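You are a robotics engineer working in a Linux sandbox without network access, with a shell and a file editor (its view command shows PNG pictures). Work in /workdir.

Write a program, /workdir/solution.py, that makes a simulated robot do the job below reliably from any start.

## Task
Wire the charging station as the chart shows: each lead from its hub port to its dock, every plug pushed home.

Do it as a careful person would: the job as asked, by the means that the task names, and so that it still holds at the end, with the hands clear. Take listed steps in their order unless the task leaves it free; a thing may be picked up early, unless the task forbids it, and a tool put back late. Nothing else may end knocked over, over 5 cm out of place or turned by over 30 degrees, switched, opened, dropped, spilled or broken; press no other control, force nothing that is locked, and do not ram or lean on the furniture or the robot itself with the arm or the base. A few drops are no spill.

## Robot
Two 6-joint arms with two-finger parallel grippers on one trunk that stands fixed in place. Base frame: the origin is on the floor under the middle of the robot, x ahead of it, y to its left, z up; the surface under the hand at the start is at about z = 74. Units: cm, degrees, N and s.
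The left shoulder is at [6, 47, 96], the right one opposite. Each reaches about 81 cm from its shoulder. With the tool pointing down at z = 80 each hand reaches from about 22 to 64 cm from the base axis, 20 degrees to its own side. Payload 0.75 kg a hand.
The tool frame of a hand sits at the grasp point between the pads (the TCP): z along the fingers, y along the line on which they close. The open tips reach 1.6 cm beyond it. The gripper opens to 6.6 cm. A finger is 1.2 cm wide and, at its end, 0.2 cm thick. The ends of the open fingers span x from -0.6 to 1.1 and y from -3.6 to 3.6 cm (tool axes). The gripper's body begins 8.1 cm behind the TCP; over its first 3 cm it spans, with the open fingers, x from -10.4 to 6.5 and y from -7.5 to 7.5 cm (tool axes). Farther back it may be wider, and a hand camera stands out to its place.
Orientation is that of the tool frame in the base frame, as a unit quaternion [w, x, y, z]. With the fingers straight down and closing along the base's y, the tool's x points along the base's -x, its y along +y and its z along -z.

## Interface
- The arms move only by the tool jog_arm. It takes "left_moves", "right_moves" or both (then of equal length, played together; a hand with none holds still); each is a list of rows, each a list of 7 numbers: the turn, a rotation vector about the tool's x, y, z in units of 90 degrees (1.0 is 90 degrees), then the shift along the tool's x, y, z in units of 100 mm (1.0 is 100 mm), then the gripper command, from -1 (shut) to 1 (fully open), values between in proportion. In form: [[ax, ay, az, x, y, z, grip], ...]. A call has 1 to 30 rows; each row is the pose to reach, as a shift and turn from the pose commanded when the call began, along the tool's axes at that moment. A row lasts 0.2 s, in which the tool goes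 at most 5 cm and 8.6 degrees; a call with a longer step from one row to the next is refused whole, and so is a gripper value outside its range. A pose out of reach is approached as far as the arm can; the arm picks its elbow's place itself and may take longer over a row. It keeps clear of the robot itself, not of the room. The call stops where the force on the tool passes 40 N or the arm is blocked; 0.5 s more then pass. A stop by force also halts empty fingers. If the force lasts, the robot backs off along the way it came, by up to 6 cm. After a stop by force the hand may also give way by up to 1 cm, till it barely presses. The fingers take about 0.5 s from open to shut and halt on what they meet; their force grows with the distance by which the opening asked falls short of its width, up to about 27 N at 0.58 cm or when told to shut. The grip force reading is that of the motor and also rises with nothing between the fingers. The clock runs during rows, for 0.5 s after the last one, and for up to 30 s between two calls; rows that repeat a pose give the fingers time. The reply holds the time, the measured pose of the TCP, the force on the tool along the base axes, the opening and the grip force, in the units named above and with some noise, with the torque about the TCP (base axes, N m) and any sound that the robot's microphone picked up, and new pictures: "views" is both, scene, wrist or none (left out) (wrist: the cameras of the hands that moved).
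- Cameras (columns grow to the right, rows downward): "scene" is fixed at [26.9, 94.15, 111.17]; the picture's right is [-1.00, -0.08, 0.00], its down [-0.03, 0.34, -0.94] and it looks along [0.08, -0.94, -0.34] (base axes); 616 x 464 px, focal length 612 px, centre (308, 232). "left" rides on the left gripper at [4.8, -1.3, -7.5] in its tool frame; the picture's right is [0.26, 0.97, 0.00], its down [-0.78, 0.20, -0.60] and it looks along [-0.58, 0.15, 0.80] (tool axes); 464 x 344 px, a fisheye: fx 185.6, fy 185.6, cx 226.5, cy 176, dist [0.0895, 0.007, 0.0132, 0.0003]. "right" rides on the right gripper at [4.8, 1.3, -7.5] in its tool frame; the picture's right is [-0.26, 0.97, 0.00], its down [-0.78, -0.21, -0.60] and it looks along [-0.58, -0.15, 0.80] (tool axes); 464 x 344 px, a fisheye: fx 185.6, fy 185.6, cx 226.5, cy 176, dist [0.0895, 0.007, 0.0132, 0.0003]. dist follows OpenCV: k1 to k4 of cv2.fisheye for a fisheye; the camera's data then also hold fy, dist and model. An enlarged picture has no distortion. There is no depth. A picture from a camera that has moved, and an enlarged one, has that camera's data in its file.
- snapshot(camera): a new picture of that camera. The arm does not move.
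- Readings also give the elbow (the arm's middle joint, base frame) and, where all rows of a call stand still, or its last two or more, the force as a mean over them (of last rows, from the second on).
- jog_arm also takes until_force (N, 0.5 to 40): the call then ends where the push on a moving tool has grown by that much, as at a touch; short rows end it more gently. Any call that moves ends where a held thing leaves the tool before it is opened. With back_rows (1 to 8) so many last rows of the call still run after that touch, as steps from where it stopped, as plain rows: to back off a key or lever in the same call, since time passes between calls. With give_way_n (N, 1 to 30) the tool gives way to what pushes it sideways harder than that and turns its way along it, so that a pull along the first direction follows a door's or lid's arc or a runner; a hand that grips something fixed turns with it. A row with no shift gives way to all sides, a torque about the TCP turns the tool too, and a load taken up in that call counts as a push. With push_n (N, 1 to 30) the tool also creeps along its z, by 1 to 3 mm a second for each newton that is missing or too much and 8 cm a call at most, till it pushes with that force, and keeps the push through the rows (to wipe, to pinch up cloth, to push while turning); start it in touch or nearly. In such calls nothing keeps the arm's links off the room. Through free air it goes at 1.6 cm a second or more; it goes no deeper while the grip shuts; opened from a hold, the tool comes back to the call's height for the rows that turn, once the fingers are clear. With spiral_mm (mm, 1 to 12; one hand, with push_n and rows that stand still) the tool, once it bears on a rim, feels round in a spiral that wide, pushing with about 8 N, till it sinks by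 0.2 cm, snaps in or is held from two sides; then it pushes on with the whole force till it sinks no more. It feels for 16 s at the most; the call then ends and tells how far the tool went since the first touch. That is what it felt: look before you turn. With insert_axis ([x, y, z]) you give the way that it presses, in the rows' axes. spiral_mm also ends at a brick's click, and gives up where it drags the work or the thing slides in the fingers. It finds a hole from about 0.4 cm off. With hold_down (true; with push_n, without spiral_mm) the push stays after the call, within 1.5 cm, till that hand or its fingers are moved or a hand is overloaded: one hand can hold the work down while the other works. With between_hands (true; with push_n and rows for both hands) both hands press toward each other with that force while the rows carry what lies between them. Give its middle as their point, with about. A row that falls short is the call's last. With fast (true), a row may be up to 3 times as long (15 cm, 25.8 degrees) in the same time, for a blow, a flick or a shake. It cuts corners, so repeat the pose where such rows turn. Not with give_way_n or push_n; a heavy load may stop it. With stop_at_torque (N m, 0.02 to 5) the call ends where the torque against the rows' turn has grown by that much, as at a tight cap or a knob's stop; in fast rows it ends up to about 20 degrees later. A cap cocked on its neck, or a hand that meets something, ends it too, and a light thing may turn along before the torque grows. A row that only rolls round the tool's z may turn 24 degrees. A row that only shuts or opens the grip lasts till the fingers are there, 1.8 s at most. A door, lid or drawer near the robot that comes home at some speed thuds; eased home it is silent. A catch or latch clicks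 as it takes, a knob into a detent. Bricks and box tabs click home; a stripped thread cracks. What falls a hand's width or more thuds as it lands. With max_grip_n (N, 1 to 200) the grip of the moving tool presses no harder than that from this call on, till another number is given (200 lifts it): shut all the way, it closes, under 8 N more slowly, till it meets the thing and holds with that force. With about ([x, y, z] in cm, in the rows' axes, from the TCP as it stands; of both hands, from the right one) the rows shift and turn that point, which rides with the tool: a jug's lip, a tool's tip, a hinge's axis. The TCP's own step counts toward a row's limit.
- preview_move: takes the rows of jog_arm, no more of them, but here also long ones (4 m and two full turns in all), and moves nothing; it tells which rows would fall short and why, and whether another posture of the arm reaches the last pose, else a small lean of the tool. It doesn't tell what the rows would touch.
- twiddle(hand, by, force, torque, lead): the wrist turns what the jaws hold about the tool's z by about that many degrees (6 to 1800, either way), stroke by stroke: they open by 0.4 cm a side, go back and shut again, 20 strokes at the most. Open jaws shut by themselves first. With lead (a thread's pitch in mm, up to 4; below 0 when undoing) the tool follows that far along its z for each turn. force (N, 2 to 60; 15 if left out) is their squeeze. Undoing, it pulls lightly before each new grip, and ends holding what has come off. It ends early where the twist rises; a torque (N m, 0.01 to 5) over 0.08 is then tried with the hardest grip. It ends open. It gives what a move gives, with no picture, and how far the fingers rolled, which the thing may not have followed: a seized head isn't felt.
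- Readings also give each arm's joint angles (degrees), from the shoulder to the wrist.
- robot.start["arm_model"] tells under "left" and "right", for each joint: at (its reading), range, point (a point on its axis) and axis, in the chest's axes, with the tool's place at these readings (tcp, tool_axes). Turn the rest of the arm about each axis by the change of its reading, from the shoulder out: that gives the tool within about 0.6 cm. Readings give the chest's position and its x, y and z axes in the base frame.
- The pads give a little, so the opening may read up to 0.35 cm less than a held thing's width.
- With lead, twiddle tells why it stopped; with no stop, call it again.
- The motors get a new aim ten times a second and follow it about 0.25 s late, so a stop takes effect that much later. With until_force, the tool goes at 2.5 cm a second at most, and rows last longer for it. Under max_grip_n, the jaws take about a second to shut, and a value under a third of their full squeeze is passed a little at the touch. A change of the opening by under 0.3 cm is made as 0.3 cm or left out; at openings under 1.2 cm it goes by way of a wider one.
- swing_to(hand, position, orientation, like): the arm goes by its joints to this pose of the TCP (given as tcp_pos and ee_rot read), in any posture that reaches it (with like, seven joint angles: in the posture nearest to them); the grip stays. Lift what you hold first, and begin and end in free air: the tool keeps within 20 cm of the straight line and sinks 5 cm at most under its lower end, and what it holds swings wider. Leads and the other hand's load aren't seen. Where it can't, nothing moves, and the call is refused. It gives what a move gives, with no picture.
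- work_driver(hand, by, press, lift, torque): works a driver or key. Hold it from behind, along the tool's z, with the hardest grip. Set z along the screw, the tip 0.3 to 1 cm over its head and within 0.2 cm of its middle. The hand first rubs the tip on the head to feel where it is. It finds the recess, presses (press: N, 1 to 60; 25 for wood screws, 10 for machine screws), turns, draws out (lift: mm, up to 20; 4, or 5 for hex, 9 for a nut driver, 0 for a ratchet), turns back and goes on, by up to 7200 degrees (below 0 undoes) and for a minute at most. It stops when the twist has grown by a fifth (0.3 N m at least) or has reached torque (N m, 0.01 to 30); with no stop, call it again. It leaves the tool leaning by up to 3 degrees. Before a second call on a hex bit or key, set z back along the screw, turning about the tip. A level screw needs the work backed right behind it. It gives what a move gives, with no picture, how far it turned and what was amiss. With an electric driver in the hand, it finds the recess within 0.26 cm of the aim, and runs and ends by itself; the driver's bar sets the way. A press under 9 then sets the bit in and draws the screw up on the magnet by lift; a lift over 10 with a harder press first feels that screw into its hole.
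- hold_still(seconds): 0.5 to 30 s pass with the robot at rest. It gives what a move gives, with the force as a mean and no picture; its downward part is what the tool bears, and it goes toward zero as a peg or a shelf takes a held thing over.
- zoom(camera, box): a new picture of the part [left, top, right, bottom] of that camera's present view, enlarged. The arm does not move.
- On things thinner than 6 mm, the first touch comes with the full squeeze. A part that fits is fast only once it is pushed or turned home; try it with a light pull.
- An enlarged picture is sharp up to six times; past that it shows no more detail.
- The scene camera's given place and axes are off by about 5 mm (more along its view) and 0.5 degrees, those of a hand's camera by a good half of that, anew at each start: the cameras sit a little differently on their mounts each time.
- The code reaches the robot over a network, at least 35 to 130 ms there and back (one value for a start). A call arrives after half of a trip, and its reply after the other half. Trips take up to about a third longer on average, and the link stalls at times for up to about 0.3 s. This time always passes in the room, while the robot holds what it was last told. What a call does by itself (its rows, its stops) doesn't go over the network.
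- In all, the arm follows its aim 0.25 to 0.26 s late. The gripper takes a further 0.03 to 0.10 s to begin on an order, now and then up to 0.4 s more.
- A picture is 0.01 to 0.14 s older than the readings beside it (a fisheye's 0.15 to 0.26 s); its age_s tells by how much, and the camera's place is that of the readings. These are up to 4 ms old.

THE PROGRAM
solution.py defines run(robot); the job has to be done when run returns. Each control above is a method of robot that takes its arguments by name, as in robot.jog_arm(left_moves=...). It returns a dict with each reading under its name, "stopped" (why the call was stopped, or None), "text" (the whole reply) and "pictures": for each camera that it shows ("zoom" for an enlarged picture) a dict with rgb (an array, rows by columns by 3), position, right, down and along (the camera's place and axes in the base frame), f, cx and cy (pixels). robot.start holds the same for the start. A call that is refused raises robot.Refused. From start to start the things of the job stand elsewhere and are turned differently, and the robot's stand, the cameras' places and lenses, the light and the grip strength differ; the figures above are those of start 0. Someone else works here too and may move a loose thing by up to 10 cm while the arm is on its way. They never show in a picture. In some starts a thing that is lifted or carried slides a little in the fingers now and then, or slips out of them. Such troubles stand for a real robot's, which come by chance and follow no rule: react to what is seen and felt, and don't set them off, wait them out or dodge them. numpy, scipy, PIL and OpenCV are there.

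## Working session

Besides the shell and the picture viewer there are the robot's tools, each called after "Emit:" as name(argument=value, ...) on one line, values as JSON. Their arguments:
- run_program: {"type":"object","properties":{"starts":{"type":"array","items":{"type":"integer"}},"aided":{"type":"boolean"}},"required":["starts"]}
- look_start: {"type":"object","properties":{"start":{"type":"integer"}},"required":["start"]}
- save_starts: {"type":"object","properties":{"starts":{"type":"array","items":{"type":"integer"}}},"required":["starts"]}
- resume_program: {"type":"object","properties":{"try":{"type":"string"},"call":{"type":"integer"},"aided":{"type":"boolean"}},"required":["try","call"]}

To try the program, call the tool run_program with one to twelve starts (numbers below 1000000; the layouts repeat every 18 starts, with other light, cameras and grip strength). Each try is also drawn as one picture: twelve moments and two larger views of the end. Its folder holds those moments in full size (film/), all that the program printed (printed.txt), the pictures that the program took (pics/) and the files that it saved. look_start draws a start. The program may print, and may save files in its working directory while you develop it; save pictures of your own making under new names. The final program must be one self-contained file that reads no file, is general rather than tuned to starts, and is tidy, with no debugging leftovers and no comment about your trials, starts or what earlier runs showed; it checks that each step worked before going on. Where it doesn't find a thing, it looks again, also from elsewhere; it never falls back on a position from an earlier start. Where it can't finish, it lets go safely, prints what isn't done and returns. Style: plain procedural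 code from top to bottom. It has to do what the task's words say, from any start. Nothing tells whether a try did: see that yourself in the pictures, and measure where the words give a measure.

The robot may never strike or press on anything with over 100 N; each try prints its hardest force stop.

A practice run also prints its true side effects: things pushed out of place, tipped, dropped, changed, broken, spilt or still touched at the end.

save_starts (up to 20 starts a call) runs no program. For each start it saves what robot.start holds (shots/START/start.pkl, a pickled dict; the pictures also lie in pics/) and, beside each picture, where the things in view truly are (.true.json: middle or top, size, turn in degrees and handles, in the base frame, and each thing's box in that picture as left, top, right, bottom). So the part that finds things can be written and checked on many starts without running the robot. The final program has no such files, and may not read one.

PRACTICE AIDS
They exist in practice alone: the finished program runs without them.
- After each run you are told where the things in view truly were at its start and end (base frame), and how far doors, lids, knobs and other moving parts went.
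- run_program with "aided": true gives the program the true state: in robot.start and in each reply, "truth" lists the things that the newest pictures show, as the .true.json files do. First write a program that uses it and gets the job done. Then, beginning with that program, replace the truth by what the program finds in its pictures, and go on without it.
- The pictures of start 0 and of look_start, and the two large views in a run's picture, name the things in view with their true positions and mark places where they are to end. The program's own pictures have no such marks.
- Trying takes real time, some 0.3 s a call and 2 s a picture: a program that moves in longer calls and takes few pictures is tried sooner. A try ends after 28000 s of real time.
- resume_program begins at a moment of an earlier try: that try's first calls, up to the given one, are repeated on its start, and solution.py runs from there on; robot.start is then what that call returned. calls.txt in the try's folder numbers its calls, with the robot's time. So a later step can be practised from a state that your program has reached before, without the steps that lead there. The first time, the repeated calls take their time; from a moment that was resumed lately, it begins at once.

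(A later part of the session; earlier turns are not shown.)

```bash
cd /workdir; ls; echo; cat lib0.py; echo ------; cat kin0.py
```

```text
boxfit0.py
e1.py
e2.py
e3.py
fits007.pkl
fits007b.pkl
kin0.py
lib0.py
mk0.sh
mont.py
pics
plugfit0.py
runs
shots
solution.py
start0
t1.py
t2.py
t3.py
t4.py
t5.py
v

import numpy as np, cv2, pickle
from scipy.spatial.transform import Rotation as Rot

def quat_R(q):
    return Rot.from_quat([q[1], q[2], q[3], q[0]]).as_matrix()
def R_quat(R):
    q = Rot.from_matrix(R).as_quat(); return [q[3], q[0], q[1], q[2]]
DOWN = np.array([[-1., 0, 0], [0, 1, 0], [0, 0, -1]])
def tool_R(yaw=0, pitch=0, roll=0):
    # pitch>0: fingers point forward
    return (Rot.from_euler('z', yaw, degrees=True) * Rot.from_euler('y', -pitch, degrees=True) * Rot.from_euler('x', roll, degrees=True)).as_matrix() @ DOWN

class Arm:
    def __init__(s, robot, side):
        s.robot = robot; s.side = side
        s.last = robot.start
        s.p = np.array(robot.start[side + '_tcp_pos']); s.R = quat_R(robot.start[side + '_ee_rot']); s.g = 1.0
    def rows(s, p, R, g, step=4.0, astep=7.5, hold=0):
        d = s.R.T @ (np.array(p) - s.p); rv = Rot.from_matrix(s.R.T @ R).as_rotvec(degrees=True)
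        n = int(max(1, np.ceil(np.linalg.norm(d) / step), np.ceil(np.linalg.norm(rv) / astep)))
        return [list(rv * min(1,k / n) / 90) + list(d * min(1,k / n) / 10) + [g] for k in range(1, n + 1 + hold)]
    def go(s, p=None, R=None, g=None, step=4.0, astep=7.5, hold=0, **kw):
        p = s.p if p is None else np.array(p, float); R = s.R if R is None else R; g = s.g if g is None else g
        r = s.robot.jog_arm(**{s.side + '_moves': s.rows(p, R, g, step, astep, hold)}, **kw)
        s.p, s.R, s.g, s.last = p, R, g, r
        return r
    def pos(s): return np.array(s.last[s.side + '_tcp_pos'])
    def rot(s): return quat_R(s.last[s.side + '_ee_rot'])
    def show(s, tag=''):
        r = s.last; h = s.side
        print(tag, 't', r['t'], 'cmd', s.p.round(2), 'err', (s.pos() - s.p).round(2), 'rerr', Rot.from_matrix(s.rot() @ s.R.T).as_rotvec(degrees=True).round(1), 'F', r[h + '_contact_force'], 'M', r[h+'_moment'], 'gap', r[h + '_finger_gap'], r[h + '_gripper_force'], r['stopped'])
        if np.linalg.norm(s.pos() - s.p) > 1.5: print(r['text'])

def cam_R(pic):
    M = np.column_stack([pic['right'], pic['down'], pic['along']]).astype(float)
    U, _, Vt = np.linalg.svd(M); return U @ Vt
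def project_cam(pic, X):
    X = np.asarray(X, float)
    if pic.get('model') == 'fisheye':
        r = np.hypot(X[..., 0], X[..., 1]) + 1e-9; th = np.arctan2(r, X[..., 2]); k = pic['dist']; t2 = th * th
        s = th * (1 + t2 * (k[0] + t2 * (k[1] + t2 * (k[2] + t2 * k[3])))) / r
    else:
        s = 1 / X[..., 2]
    return np.stack([pic['cx'] + pic['f'] * s * X[..., 0], pic['cy'] + pic['f'] * s * X[..., 1]], -1)
def project(pic, P):
    return project_cam(pic, (np.asarray(P, float) - pic['position']) @ cam_R(pic))
def rays_cam(pic, uv):
    uv = np.asarray(uv, float); x = (uv[..., 0] - pic['cx']) / pic['f']; y = (uv[..., 1] - pic['cy']) / pic['f']
    if pic.get('model') == 'fisheye':
        rd = np.hypot(x, y) + 1e-9; k = pic['dist']; T = np.linspace(0, 1.6, 800); t2 = T * T
        th = np.interp(rd, T * (1 + t2 * (k[0] + t2 * (k[1] + t2 * (k[2] + t2 * k[3])))), T)
        return np.stack([np.sin(th) * x / rd, np.sin(th) * y / rd, np.cos(th)], -1)
    d = np.stack([x, y, np.ones_like(x)], -1); return d / np.linalg.norm(d, axis=-1, keepdims=True)
def rays(pic, uv): return rays_cam(pic, uv) @ cam_R(pic).T
def on_plane(pic, uv, z):
    d = rays(pic, uv); p = np.asarray(pic['position'], float); return p + d * ((z - p[2]) / d[..., 2:3])
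def zoom_at(robot, side, P, size, last):
    pic = last['pictures'][side]; u, v = project(pic, P)
    u = np.clip(u, size / 2, 464 - size / 2); v = np.clip(v, size / 2, 344 - size / 2)
    return robot.zoom(camera=side, box=[float(u - size / 2), float(v - size / 2), float(u + size / 2), float(v + size / 2)])
------
from lib0 import *
UPPER, FORE, HAND, CRANK = 30.594, 30.0, 20.0, 11.31
def ik(side, p, R):
    S = np.array([6., 47 if side == 'left' else -47, 96.])
    w = p - HAND * R[:, 2] - S; d = np.linalg.norm(w)
    az = np.arctan2(w[1], w[0])
    c = (d * d - UPPER ** 2 - FORE ** 2) / (2 * UPPER * FORE)
    if c > 1: return None
    bend = np.arccos(c)
    up = np.arctan2(np.hypot(w[0], w[1]), w[2]) - np.arctan2(FORE * np.sin(bend), UPPER + FORE * np.cos(bend))
    F = Rot.from_euler('ZY', [az, up + bend]).as_matrix()
    a = Rot.from_matrix(F.T @ R).as_euler('ZYZ', degrees=True)
    return np.array([np.degrees(az), np.degrees(up) - CRANK, np.degrees(bend) + CRANK, a[0], a[1], a[2]])
def fk(side, q):
    S = np.array([6., 47 if side == 'left' else -47, 96.])
    E = S + Rot.from_euler('ZY', [q[0], q[1] + CRANK], degrees=True).apply([0, 0, UPPER])
    F = Rot.from_euler('ZY', [q[0], q[1] + q[2]], degrees=True)
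    R = (F * Rot.from_euler('ZYZ', q[3:], degrees=True)).as_matrix()
    return E + F.apply([0, 0, FORE]) + HAND * R[:, 2], R
def margin(side, p, R):
    q = ik(side, np.asarray(p, float), R)
    if q is None: return -99
    return min(70 - q[1], (q[2] - 20) / 2, (q[4] - 8) / 2, (120 - abs(q[3])) / 3, (172 - abs(q[5])) / 2, 175 - q[2])
def swing(arm, p, R, g=None, hold=2, **kw):
    p = np.asarray(p, float); g = arm.g if g is None else g
    q0 = ik(arm.side, arm.p, arm.R); q1 = ik(arm.side, p, R)
    for n in range(1, 29):
        P = [fk(arm.side, q0 + (q1 - q0) * k / n) for k in range(n + 1)]
        if all(np.linalg.norm(a[0] - b[0]) < 4.5 and Rot.from_matrix(a[1].T @ b[1]).magnitude() < 0.135 for a, b in zip(P, P[1:])): break
    P = P[1:] + P[-1:] * hold
    rows = [list(Rot.from_matrix(arm.R.T @ b).as_rotvec(degrees=True) / 90) + list(arm.R.T @ (a - arm.p) / 10) + [g] for a, b in P]
    r = arm.robot.jog_arm(**{arm.side + '_moves': rows}, **kw)
    arm.p, arm.R, arm.g, arm.last = p, R, g, r
    return r
```

```bash
cd /workdir; cat plugfit0.py; echo ------; cat boxfit0.py; echo -----; cat e3.py; cat mk0.sh; cat mont.py
```

```text
from lib0 import *
from scipy.optimize import least_squares
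from scipy.ndimage import map_coordinates, gaussian_filter
HUES = dict(red=356., orange=22., yellow=48., green=142.)
def balanced(pic):
    im = pic['rgb'].astype(np.float32)
    px = im[::4, ::4].reshape(-1, 3); mx = px.max(1); mn = px.min(1)
    ok = (mx > 70) & (mx < 250) & (mx - mn < 0.3 * mx)
    m = np.median(px[ok] / px[ok].mean(1, keepdims=True), 0) if ok.sum() > 100 else np.ones(3)
    return im / m.astype(np.float32)
def colour_mask(im, colour):
    hsv = cv2.cvtColor(cv2.GaussianBlur(im, (0, 0), 0.8) / 255, cv2.COLOR_RGB2HSV)
    d = {c: np.abs((hsv[..., 0] - h + 180) % 360 - 180) for c, h in HUES.items()}
    best = np.min(list(d.values()), 0)
    m = (d[colour] <= best) & (best < 35) & (hsv[..., 1] > 0.33) & (hsv[..., 2] > 0.12)
    ch = hsv[..., 1] * hsv[..., 2]
    return m & (ch > 0.42 * np.percentile(ch[m], 75)) if m.any() else m
AX = dict(red=(1, -.7, -.3), orange=(1, -.3, -.7), yellow=(.6, .4, -1), green=(-.8, 1, -.2))
def outline(pic, colour):
    im = balanced(pic); m = colour_mask(im, colour).astype(np.uint8)
    m = cv2.morphologyEx(m, cv2.MORPH_CLOSE, np.ones((3, 3), np.uint8))
    c = gaussian_filter(im @ np.array(AX[colour], np.float32), 0.7)
    g = gaussian_filter(m.astype(np.float32), 2.0); gy, gx = np.gradient(g)
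    cs = [k[:, 0] for k in cv2.findContours(m, cv2.RETR_LIST, cv2.CHAIN_APPROX_NONE)[0] if len(k) > 40]
    P = np.vstack(cs)[::2]; H, W = m.shape
    P = P[(P.min(1) > 5) & (P[:, 0] < W - 6) & (P[:, 1] < H - 6)]
    N = -np.stack([gx[P[:, 1], P[:, 0]], gy[P[:, 1], P[:, 0]]], 1); N /= np.linalg.norm(N, axis=1, keepdims=True) + 1e-9
    s = np.arange(-4, 4.01, 0.25); Q = P[:, None] + s[None, :, None] * N[:, None]
    v = map_coordinates(c, [Q[..., 1], Q[..., 0]], order=1); d = np.maximum(-(v[:, 4:] - v[:, :-4]), 0); sm = s[2:-2]
    w = np.maximum(d - 0.6 * d.max(1, keepdims=True), 0) + 1e-9
    off = (w * sm).sum(1) / w.sum(1)
    out = map_coordinates(im.mean(2), [Q[:, -1, 1], Q[:, -1, 0]], order=1)
    return P + off[:, None] * N, N, out
EDG = [(i, i ^ b) for i in range(8) for b in (1, 2, 4) if i < i ^ b]
def seg_dist(o, D, A, B):
    # distances of rays (o, D[n]) to segments A[m]-B[m]
    a = A - o; e = B - A
    ad = D @ a.T; ed = D @ e.T
    ee = (e * e).sum(1) - ed * ed; ae = (a * e).sum(1) - ad * ed; aa = (a * a).sum(1) - ad * ad
    t = np.clip(-ae / (ee + 1e-12), 0, 1)
    return np.sqrt(np.maximum(aa + 2 * t * ae + t * t * ee, 0)), t
def plug_dist(o, D, dims):
    Lb, w, h, r, Lr, r0, r1 = dims
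    lo = np.array([-Lb + r, -w / 2 + r, -h / 2 + r]); hi = np.array([-r, w / 2 - r, h / 2 - r])
    C = np.array([[hi[k] if i >> k & 1 else lo[k] for k in range(3)] for i in range(8)])
    d, _ = seg_dist(o, D, C[[e[0] for e in EDG]], C[[e[1] for e in EDG]]); d = d.min(1)
    t0 = (lo - o) / D; t1 = (hi - o) / D
    inside = np.minimum(t0, t1).max(1) < np.maximum(t0, t1).min(1)
    body = np.where(inside, -d, d) - r
    dc, t = seg_dist(o, D, np.array([[-Lb, 0, 0.]]), np.array([[-Lb - Lr, 0, 0.]]))
    cone = dc[:, 0] - (r0 + (r1 - r0) * t[:, 0])
    return body, cone, t[:, 0]
DIMS = dict(wide=[2.8, 1.7, 1.0, .2, 1.0, .38, .27], barrel=[2.9, 1.2, 1.2, .21, 1.0, .38, .27], slim=[2.8, 1.3, .9, .2, 1.0, .38, .27])
def fit_plug(pic, colour, kind, p0, R0, prior=(.3, .3, .01), scales=(0.2, 0.05, 0.015), vis=None):
    P, N, out = outline(pic, colour); D = rays(pic, P)
    def res(x, full=False):
        R = R0 @ Rot.from_rotvec(x[:3]).as_matrix(); p = p0 + x[3:]
        b, c, t = plug_dist((pic['position'] - p) @ R, D @ R, DIMS[kind])
        r = np.where((t > 0.93) & (c < b), 0, np.minimum(b, c))
        return (r, p, R) if full else np.r_[r, x[:3] * prior, x[3:] * .001]
    x = np.zeros(6)
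    for sc in scales: x = least_squares(res, x, loss='cauchy', f_scale=sc).x
    r, p, R = res(x, True)
    if vis:
        im = pic['rgb'][..., ::-1].copy()
        for q, e in zip(P, r): cv2.circle(im, tuple(int(round(a)) for a in q), 1, (0, 0, 0) if e == 0 else (255, 0, 0) if abs(e) < 0.015 else (0, 0, 255), -1)
        cv2.imwrite(vis, im)
    return p, R, np.sum((np.abs(r) < 0.015) & (r != 0))
def init_plug(pic, col, kind, yaw):
    m = cv2.distanceTransform(colour_mask(balanced(pic), col).astype(np.uint8), cv2.DIST_L2, 3); v, u = np.argwhere(m > 0.8 * m.max()).mean(0)
    R0 = Rot.from_euler('z', yaw, degrees=True).as_matrix()
    return on_plane(pic, [u, v], 74.5) + R0[:, 0] * DIMS[kind][0] / 2, R0
def eul(R): return Rot.from_matrix(R).as_euler('ZYX', degrees=True).round(1)
------
from plugfit0 import *
def dock_edges(d, kind):
    W, D, z0, z1, zs, o, pw, ph, pr = d
    E = []
    F, T, Lf, Rt = (-1, 0, 0), (0, 0, 1), (0, 1, 0), (0, -1, 0)
    E.append(((0, -W + .3, z0), (0, W - .3, z0), F, 0))
    E.append(((-o, -W - o, z1), (-o, W + o, z1), T, 0))
    E.append(((D + o, -W - o, z1), (D + o, W + o, z1), T, 0))
    E.append(((-o, -W, zs), (-o, W, zs), F, 0))
    for s in (-1, 1):
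        E.append(((-o, s * (W + o), z1), (D + o, s * (W + o), z1), T, 0))
        E.append(((-o, s * (W + o), zs), (-o, s * (W + o), z1), F, 0))
        E.append(((.05, s * (W - .03), z0 + .2), (.05, s * (W - .03), zs), F, 0))
    E += port_edges(0, pw, ph) if kind == 'slim' else disc_edges(pr)
    return E
def port_edges(y, pw, ph):
    c = [(0, y - pw, -ph), (0, y + pw, -ph), (0, y + pw, ph), (0, y - pw, ph)]
    return [(c[i], c[(i + 1) % 4], (-1, 0, 0), -1) for i in range(4)]
def disc_edges(pr):
    a = np.arange(13) * np.pi / 6; c = [(0, pr * 1.023 * np.cos(t), pr * 1.023 * np.sin(t)) for t in a]
    return [(c[i], c[i + 1], (-1, 0, 0), -1) for i in range(12)]
def hub_edges(d, kind=None):
    W, D, z0, z1, zf0, zf1, pitch, pw, ph, Wf = d
    F, T = (-1, 0, 0), (0, 0, 1)
    E = [((0, -W + .5, z0), (0, W - .5, z0), F, 0), ((0, -Wf, zf1), (0, Wf, zf1), F, 0), ((D, -W + .5, z1), (D, W - .5, z1), T, 0)]
    for s in (-1, 1):
        E.append(((0, s * Wf, z0 + .3), (0, s * Wf, zf1), F, 0))
        E.append(((.5, s * W, z1), (D - .5, s * W, z1), T, 0))
    for k in range(4): E += port_edges((1.5 - k) * pitch, pw, ph)
    return E
def pieces(pic, E, p, R, px=14):
    o = (pic['position'] - p) @ R; out = []
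    for i, (A, B, n, tag) in enumerate(E):
        A = np.array(A, float); B = np.array(B, float)
        v = o - (A + B) / 2
        if np.dot(v, n) < 0.15 * np.linalg.norm(v): continue
        a, b = project(pic, p + np.array([A, B]) @ R.T); L = np.linalg.norm(a - b)
        m = int(np.clip(round(L / px), 1, 60)); trim = min(0.25, 1.5 / max(L, 1))
        t = np.linspace(trim, 1 - trim, m + 1)
        out += [(i, t[k], t[k + 1]) for k in range(m)]
    return np.array(out)
def ends(E, pc):
    A = np.array([e[0] for e in E], float)[pc[:, 0].astype(int)]; B = np.array([e[1] for e in E], float)[pc[:, 0].astype(int)]
    return A + (B - A) * pc[:, 1:2], A + (B - A) * pc[:, 2:3]
def search(pic, im, a, b, reach, sigma, pol):
    T = b - a; N = np.stack([-T[:, 1], T[:, 0]], 1); N /= np.linalg.norm(N, axis=1, keepdims=True) + 1e-9
    s = np.arange(-reach - 3, reach + 3.01, 0.5); t = (np.arange(8) + .5) / 8
    Q = a[:, None, None] + T[:, None, None] * t[None, :, None, None] + N[:, None, None] * s[None, None, :, None]
    Q = Q.reshape(-1, len(s), 2).astype(np.float32)
    v = cv2.remap(im, Q[..., 0], Q[..., 1], cv2.INTER_LINEAR, borderMode=cv2.BORDER_REPLICATE).reshape(len(a), 8, len(s), 3).mean(1)
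    from scipy.ndimage import gaussian_filter1d
    d = gaussian_filter1d(v, sigma * 2, axis=1, order=1)[:, 5:-5] * 2; s = s[5:-5]
    g = np.where(pol[:, None] == 0, np.linalg.norm(d, axis=2), np.maximum(d.sum(2) * pol[:, None] / 3 ** .5, 0))
    k = np.clip((np.where(pol[:, None] == 0, np.minimum(g, 10), g) * np.exp(-.5 * (s / reach) ** 2) * ((g >= np.roll(g, 1, 1)) & (g >= np.roll(g, -1, 1)))).argmax(1), 1, len(s) - 2); i = np.arange(len(a))
    den = g[i, k - 1] - 2 * g[i, k] + g[i, k + 1]
    off = s[k] + 0.25 * np.clip((g[i, k - 1] - g[i, k + 1]) / np.minimum(den, -1e-6), -1, 1)
    M = (a + b) / 2 + N * off[:, None]; H, W = im.shape[:2]
    ok = (M.min(1) > 3) & (M[:, 0] < W - 4) & (M[:, 1] < H - 4)
    return M, N, g[i, k] * ok
def draw(pic, E, p, R, M=None, good=None):
    im = pic['rgb'][..., ::-1].copy()
    for A, B, n, tag in E:
        a, b = project(pic, p + np.array([A, B], float) @ R.T)
        cv2.line(im, tuple((a * 16).round().astype(int)), tuple((b * 16).round().astype(int)), (0, 255, 0), 1, cv2.LINE_AA, 4)
    if M is not None:
        for m, g in zip(M, good): cv2.circle(im, tuple(m.round().astype(int)), 2, (255, 0, 0) if g else (0, 0, 255), -1)
    return im
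def fit_box(pic, E, p0, R0, reaches=(24, 12, 6, 3, 2), w=(15, 15, 15, .3, .3, .3)):
    im = pic['rgb'].astype(np.float32); x = np.zeros(6)
    pose = lambda x: (p0 + x[3:], Rot.from_rotvec(x[:3]).as_matrix() @ R0)
    for reach in reaches:
        p, R = pose(x); pc = pieces(pic, E, p, R); A, B = ends(E, pc); pol = np.array([e[3] for e in E])[pc[:, 0].astype(int)]
        M, N, g = search(pic, im, project(pic, p + A @ R.T), project(pic, p + B @ R.T), reach, .8 if reach < 5 else 1.2, pol)
        if 'hid' in pic: g = g * (pic['hid'][M[:, 1].astype(int).clip(0, 463), M[:, 0].astype(int).clip(0, 463)] == 0)
        wt = np.clip((g - .5) / 2, 0, 1) * np.where(pol != 0, 1.5, 1)
        def res(x):
            p, R = pose(x); return np.r_[((project(pic, p + (A + B) / 2 @ R.T) - M) * N).sum(1) * wt, x * w]
        x = least_squares(res, x, loss='cauchy', f_scale=reach / 5).x
    r = res(x)[:-6]; p, R = pose(x)
    return p, R, dict(M=M, N=N, pc=pc, wt=wt, good=(np.abs(r) < .8 * wt) & (wt > .3), r=r, score=np.average((np.abs(r) < 1. * wt) * np.minimum(wt, 1), weights=1 + 3 * np.abs(pol)))
def edge_maps(pic, sigma):
    im = cv2.GaussianBlur(pic['rgb'].astype(np.float32), (0, 0), 1.2)
    gx = cv2.Sobel(im, -1, 1, 0) / 8; gy = cv2.Sobel(im, -1, 0, 1) / 8
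    xx = (gx * gx).sum(2); yy = (gy * gy).sum(2); xy = (gx * gy).sum(2)
    mag = np.sqrt(xx + yy); ang = .5 * np.arctan2(2 * xy, xx - yy)
    st = np.clip((mag - .7) / 2.0, 0, 1) * (1 - pic.get('hid', 0)); maps = []
    k = cv2.getStructuringElement(cv2.MORPH_ELLIPSE, (int(sigma) * 2 + 1,) * 2)
    for b in range(12):
        m = st * np.clip(np.cos(2 * (ang - b * np.pi / 12)) * 4 - 3, 0, 1)
        maps.append(cv2.GaussianBlur(cv2.dilate(cv2.GaussianBlur(m, (0, 0), 1.2), k), (0, 0), sigma / 2))
    return np.array(maps)
def locate_box(pic, E, p0, R0, radius=3.0, yaws=(-10, -5, 0, 5, 10), top=8):
    maps = edge_maps(pic, 3); H, W = maps.shape[1:]
    g = np.arange(-radius, radius + .01, .25); G = np.stack(np.meshgrid(g, g, [-.7, 0, .7]), -1).reshape(-1, 3)
    C = []
    for yaw in yaws:
        R = Rot.from_euler('z', yaw, degrees=True).as_matrix() @ R0
        pc = pieces(pic, E, p0, R); A, B = ends(E, pc)
        T = project(pic, p0 + B @ R.T) - project(pic, p0 + A @ R.T)
        b = np.round((np.arctan2(T[:, 1], T[:, 0]) + np.pi / 2) / (np.pi / 12)).astype(int) % 12
        uv = np.round(project(pic, p0 + G[:, None] + ((A + B) / 2 @ R.T)[None])).astype(int)
        ok = (uv.min(2) >= 0) & (uv[..., 0] < W) & (uv[..., 1] < H)
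        sc = np.average(maps[b[None], uv[..., 1].clip(0, H - 1), uv[..., 0].clip(0, W - 1)] * ok, axis=1, weights=1 + 3 * np.abs(np.array([e[3] for e in E])[pc[:, 0].astype(int)]))
        C += [(sc[i], p0 + G[i], R) for i in np.argsort(-sc)[:40]]
    C.sort(key=lambda c: -c[0]); seeds = []
    for c in C:
        if all(np.linalg.norm(c[1] - s[1]) > .6 or not np.allclose(c[2], s[2]) for s in seeds): seeds.append(c)
    fits = [fit_box(pic, E, p, R, (12, 8, 5, 3, 2)) for _, p, R in seeds[:top]]
    return max(fits, key=lambda f: f[2]['score'])
def HUB():
    E = hub_edges([8.94, 6.495, -2.231, 1.571, 0, 1.624, 4.0, .663, .289, 8.80])
    return [(np.array(A) + [0 if t else .092, 0, 0], np.array(B) + [0 if t else .092, 0, 0], n, t) for A, B, n, t in E]
def DOCK(kind):
    E = dock_edges([4.5, 6.569, -2.498, 1.759, .911, 0, .48, .181, .325], kind)
    E[0] = ((.08,) + E[0][0][1:], (.08,) + E[0][1][1:]) + E[0][2:]
    return [(np.array(A) + [0 if t else .07, 0, 0], np.array(B) + [0 if t else .07, 0, 0], n, t) for A, B, n, t in E]
FINGER = np.array([(.5, 0, 1.6), (-.5, 0, 1.6), (.5, .25, 1.6), (-.5, .25, 1.6), (-3, .7, -5.5), (-3, 3, -5.5), (2.3, .55, -3.9), (2.1, 2.7, -3.7), (2.8, .75, -5.5), (2.8, 3, -5.5), (2.4, .75, -6.6), (2.4, 3, -6.6)])
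def hidden(pic, p, R, gap, grow=3):
    m = np.zeros(pic['rgb'].shape[:2], np.uint8)
    for s in (-1, 1):
        uv = project(pic, p + ((FINGER + [0, gap / 2, 0]) * [1, s, 1] + [.15, .16, -.08]) @ R.T)
        cv2.fillConvexPoly(m, cv2.convexHull(uv.clip(-5000, 5000).astype(np.int32)), 1)
    im = balanced(pic)
    for c in HUES: m |= cv2.morphologyEx(colour_mask(im, c).astype(np.uint8), cv2.MORPH_OPEN, np.ones((3, 3), np.uint8))
    return cv2.dilate(m, np.ones((2 * grow + 1,) * 2, np.uint8))
-----

def both(L, A, pl, Rl, pr, Rr, **kw):
    rows = {}
    for n in range(1, 28):
        ok = True
        for arm, p, R in ((L, pl, Rl), (A, pr, Rr)):
            q0 = ik(arm.side, arm.p, arm.R); q1 = ik(arm.side, np.array(p, float), R)
            P = [fk(arm.side, q0 + (q1 - q0) * k / n) for k in range(n + 1)]
            ok &= all(np.linalg.norm(a[0] - b[0]) < 4.5 and Rot.from_matrix(a[1].T @ b[1]).magnitude() < 0.135 for a, b in zip(P, P[1:]))
            rows[arm.side + '_moves'] = [list(Rot.from_matrix(arm.R.T @ b).as_rotvec(degrees=True) / 90) + list(arm.R.T @ (a - arm.p) / 10) + [1] for a, b in P[1:] + P[-1:] * 2]
        if ok: break
    r = L.robot.jog_arm(**rows, **kw)
    L.p, L.R, A.p, A.R = np.array(pl, float), Rl, np.array(pr, float), Rr; L.last = A.last = r
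    return r
def run(robot):
    L = Arm(robot, 'left'); A = Arm(robot, 'right'); log = {}
    r = log['leads'] = both(L, A, [42, 24, 102], tool_R(0, 3), [42, -20, 102], tool_R(0, 3), views='wrist')
    for s in ('left', 'right'):
        log['fing', s] = robot.zoom(camera=s, box=[147, 70, 307, 230])
    for k, y in enumerate((13, 28, 43)):
        r = log['row', k] = both(L, A, [44, y + 4, 92], tool_R(0, 30 - 5 * k), [44, -y + 4, 92], tool_R(0, 30 - 5 * k), views='wrist' if k == 0 else 'none')
        for s in ('left', 'right'): log['rowz', k, s] = robot.zoom(camera=s, box=[132, 0, 322, 190])
    r = both(L, A, [42, 24, 102], tool_R(0, 3), [42, -26, 102], tool_R(0, 3), views='none')
    r = log['chart'] = swing(L, [42, 5, 104], tool_R(0, 65), views='wrist')
    log['chartz'] = robot.zoom(camera='left', box=[107, 0, 347, 200])
    pickle.dump(log, open('log.pkl', 'wb'))
(cat lib0.py; tail -n +2 plugfit0.py; tail -n +2 kin0.py; [ -f boxfit0.py ] && tail -n +2 boxfit0.py; cat $1) > solution.py
import cv2, numpy as np, sys, glob
def mont(files, out, cols=3, w=None, rot=False):
    ims=[cv2.imread(f) if isinstance(f,str) else f for f in files]
    if rot: ims=[i[::-1,::-1].copy() for i in ims]
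    if w: ims=[cv2.resize(i,(w,int(i.shape[0]*w/i.shape[1])),interpolation=cv2.INTER_AREA if w<i.shape[1] else cv2.INTER_CUBIC) for i in ims]
    H=max(i.shape[0] for i in ims); W=max(i.shape[1] for i in ims)
    rows=-(-len(ims)//cols); M=np.zeros((rows*H,cols*W,3),np.uint8)
    for k,i in enumerate(ims):
        M[k//cols*H:k//cols*H+i.shape[0],k%cols*W:k%cols*W+i.shape[1]]=i
        if isinstance(files[k],str): cv2.putText(M,files[k].split('/')[-1][:-4],(k%cols*W+3,k//cols*H+14),0,0.45,(255,0,255),1)
    cv2.imwrite(out,M)
if __name__=='__main__':
    mont(sys.argv[4:], sys.argv[1], int(sys.argv[2]), int(sys.argv[3]) or None)
```

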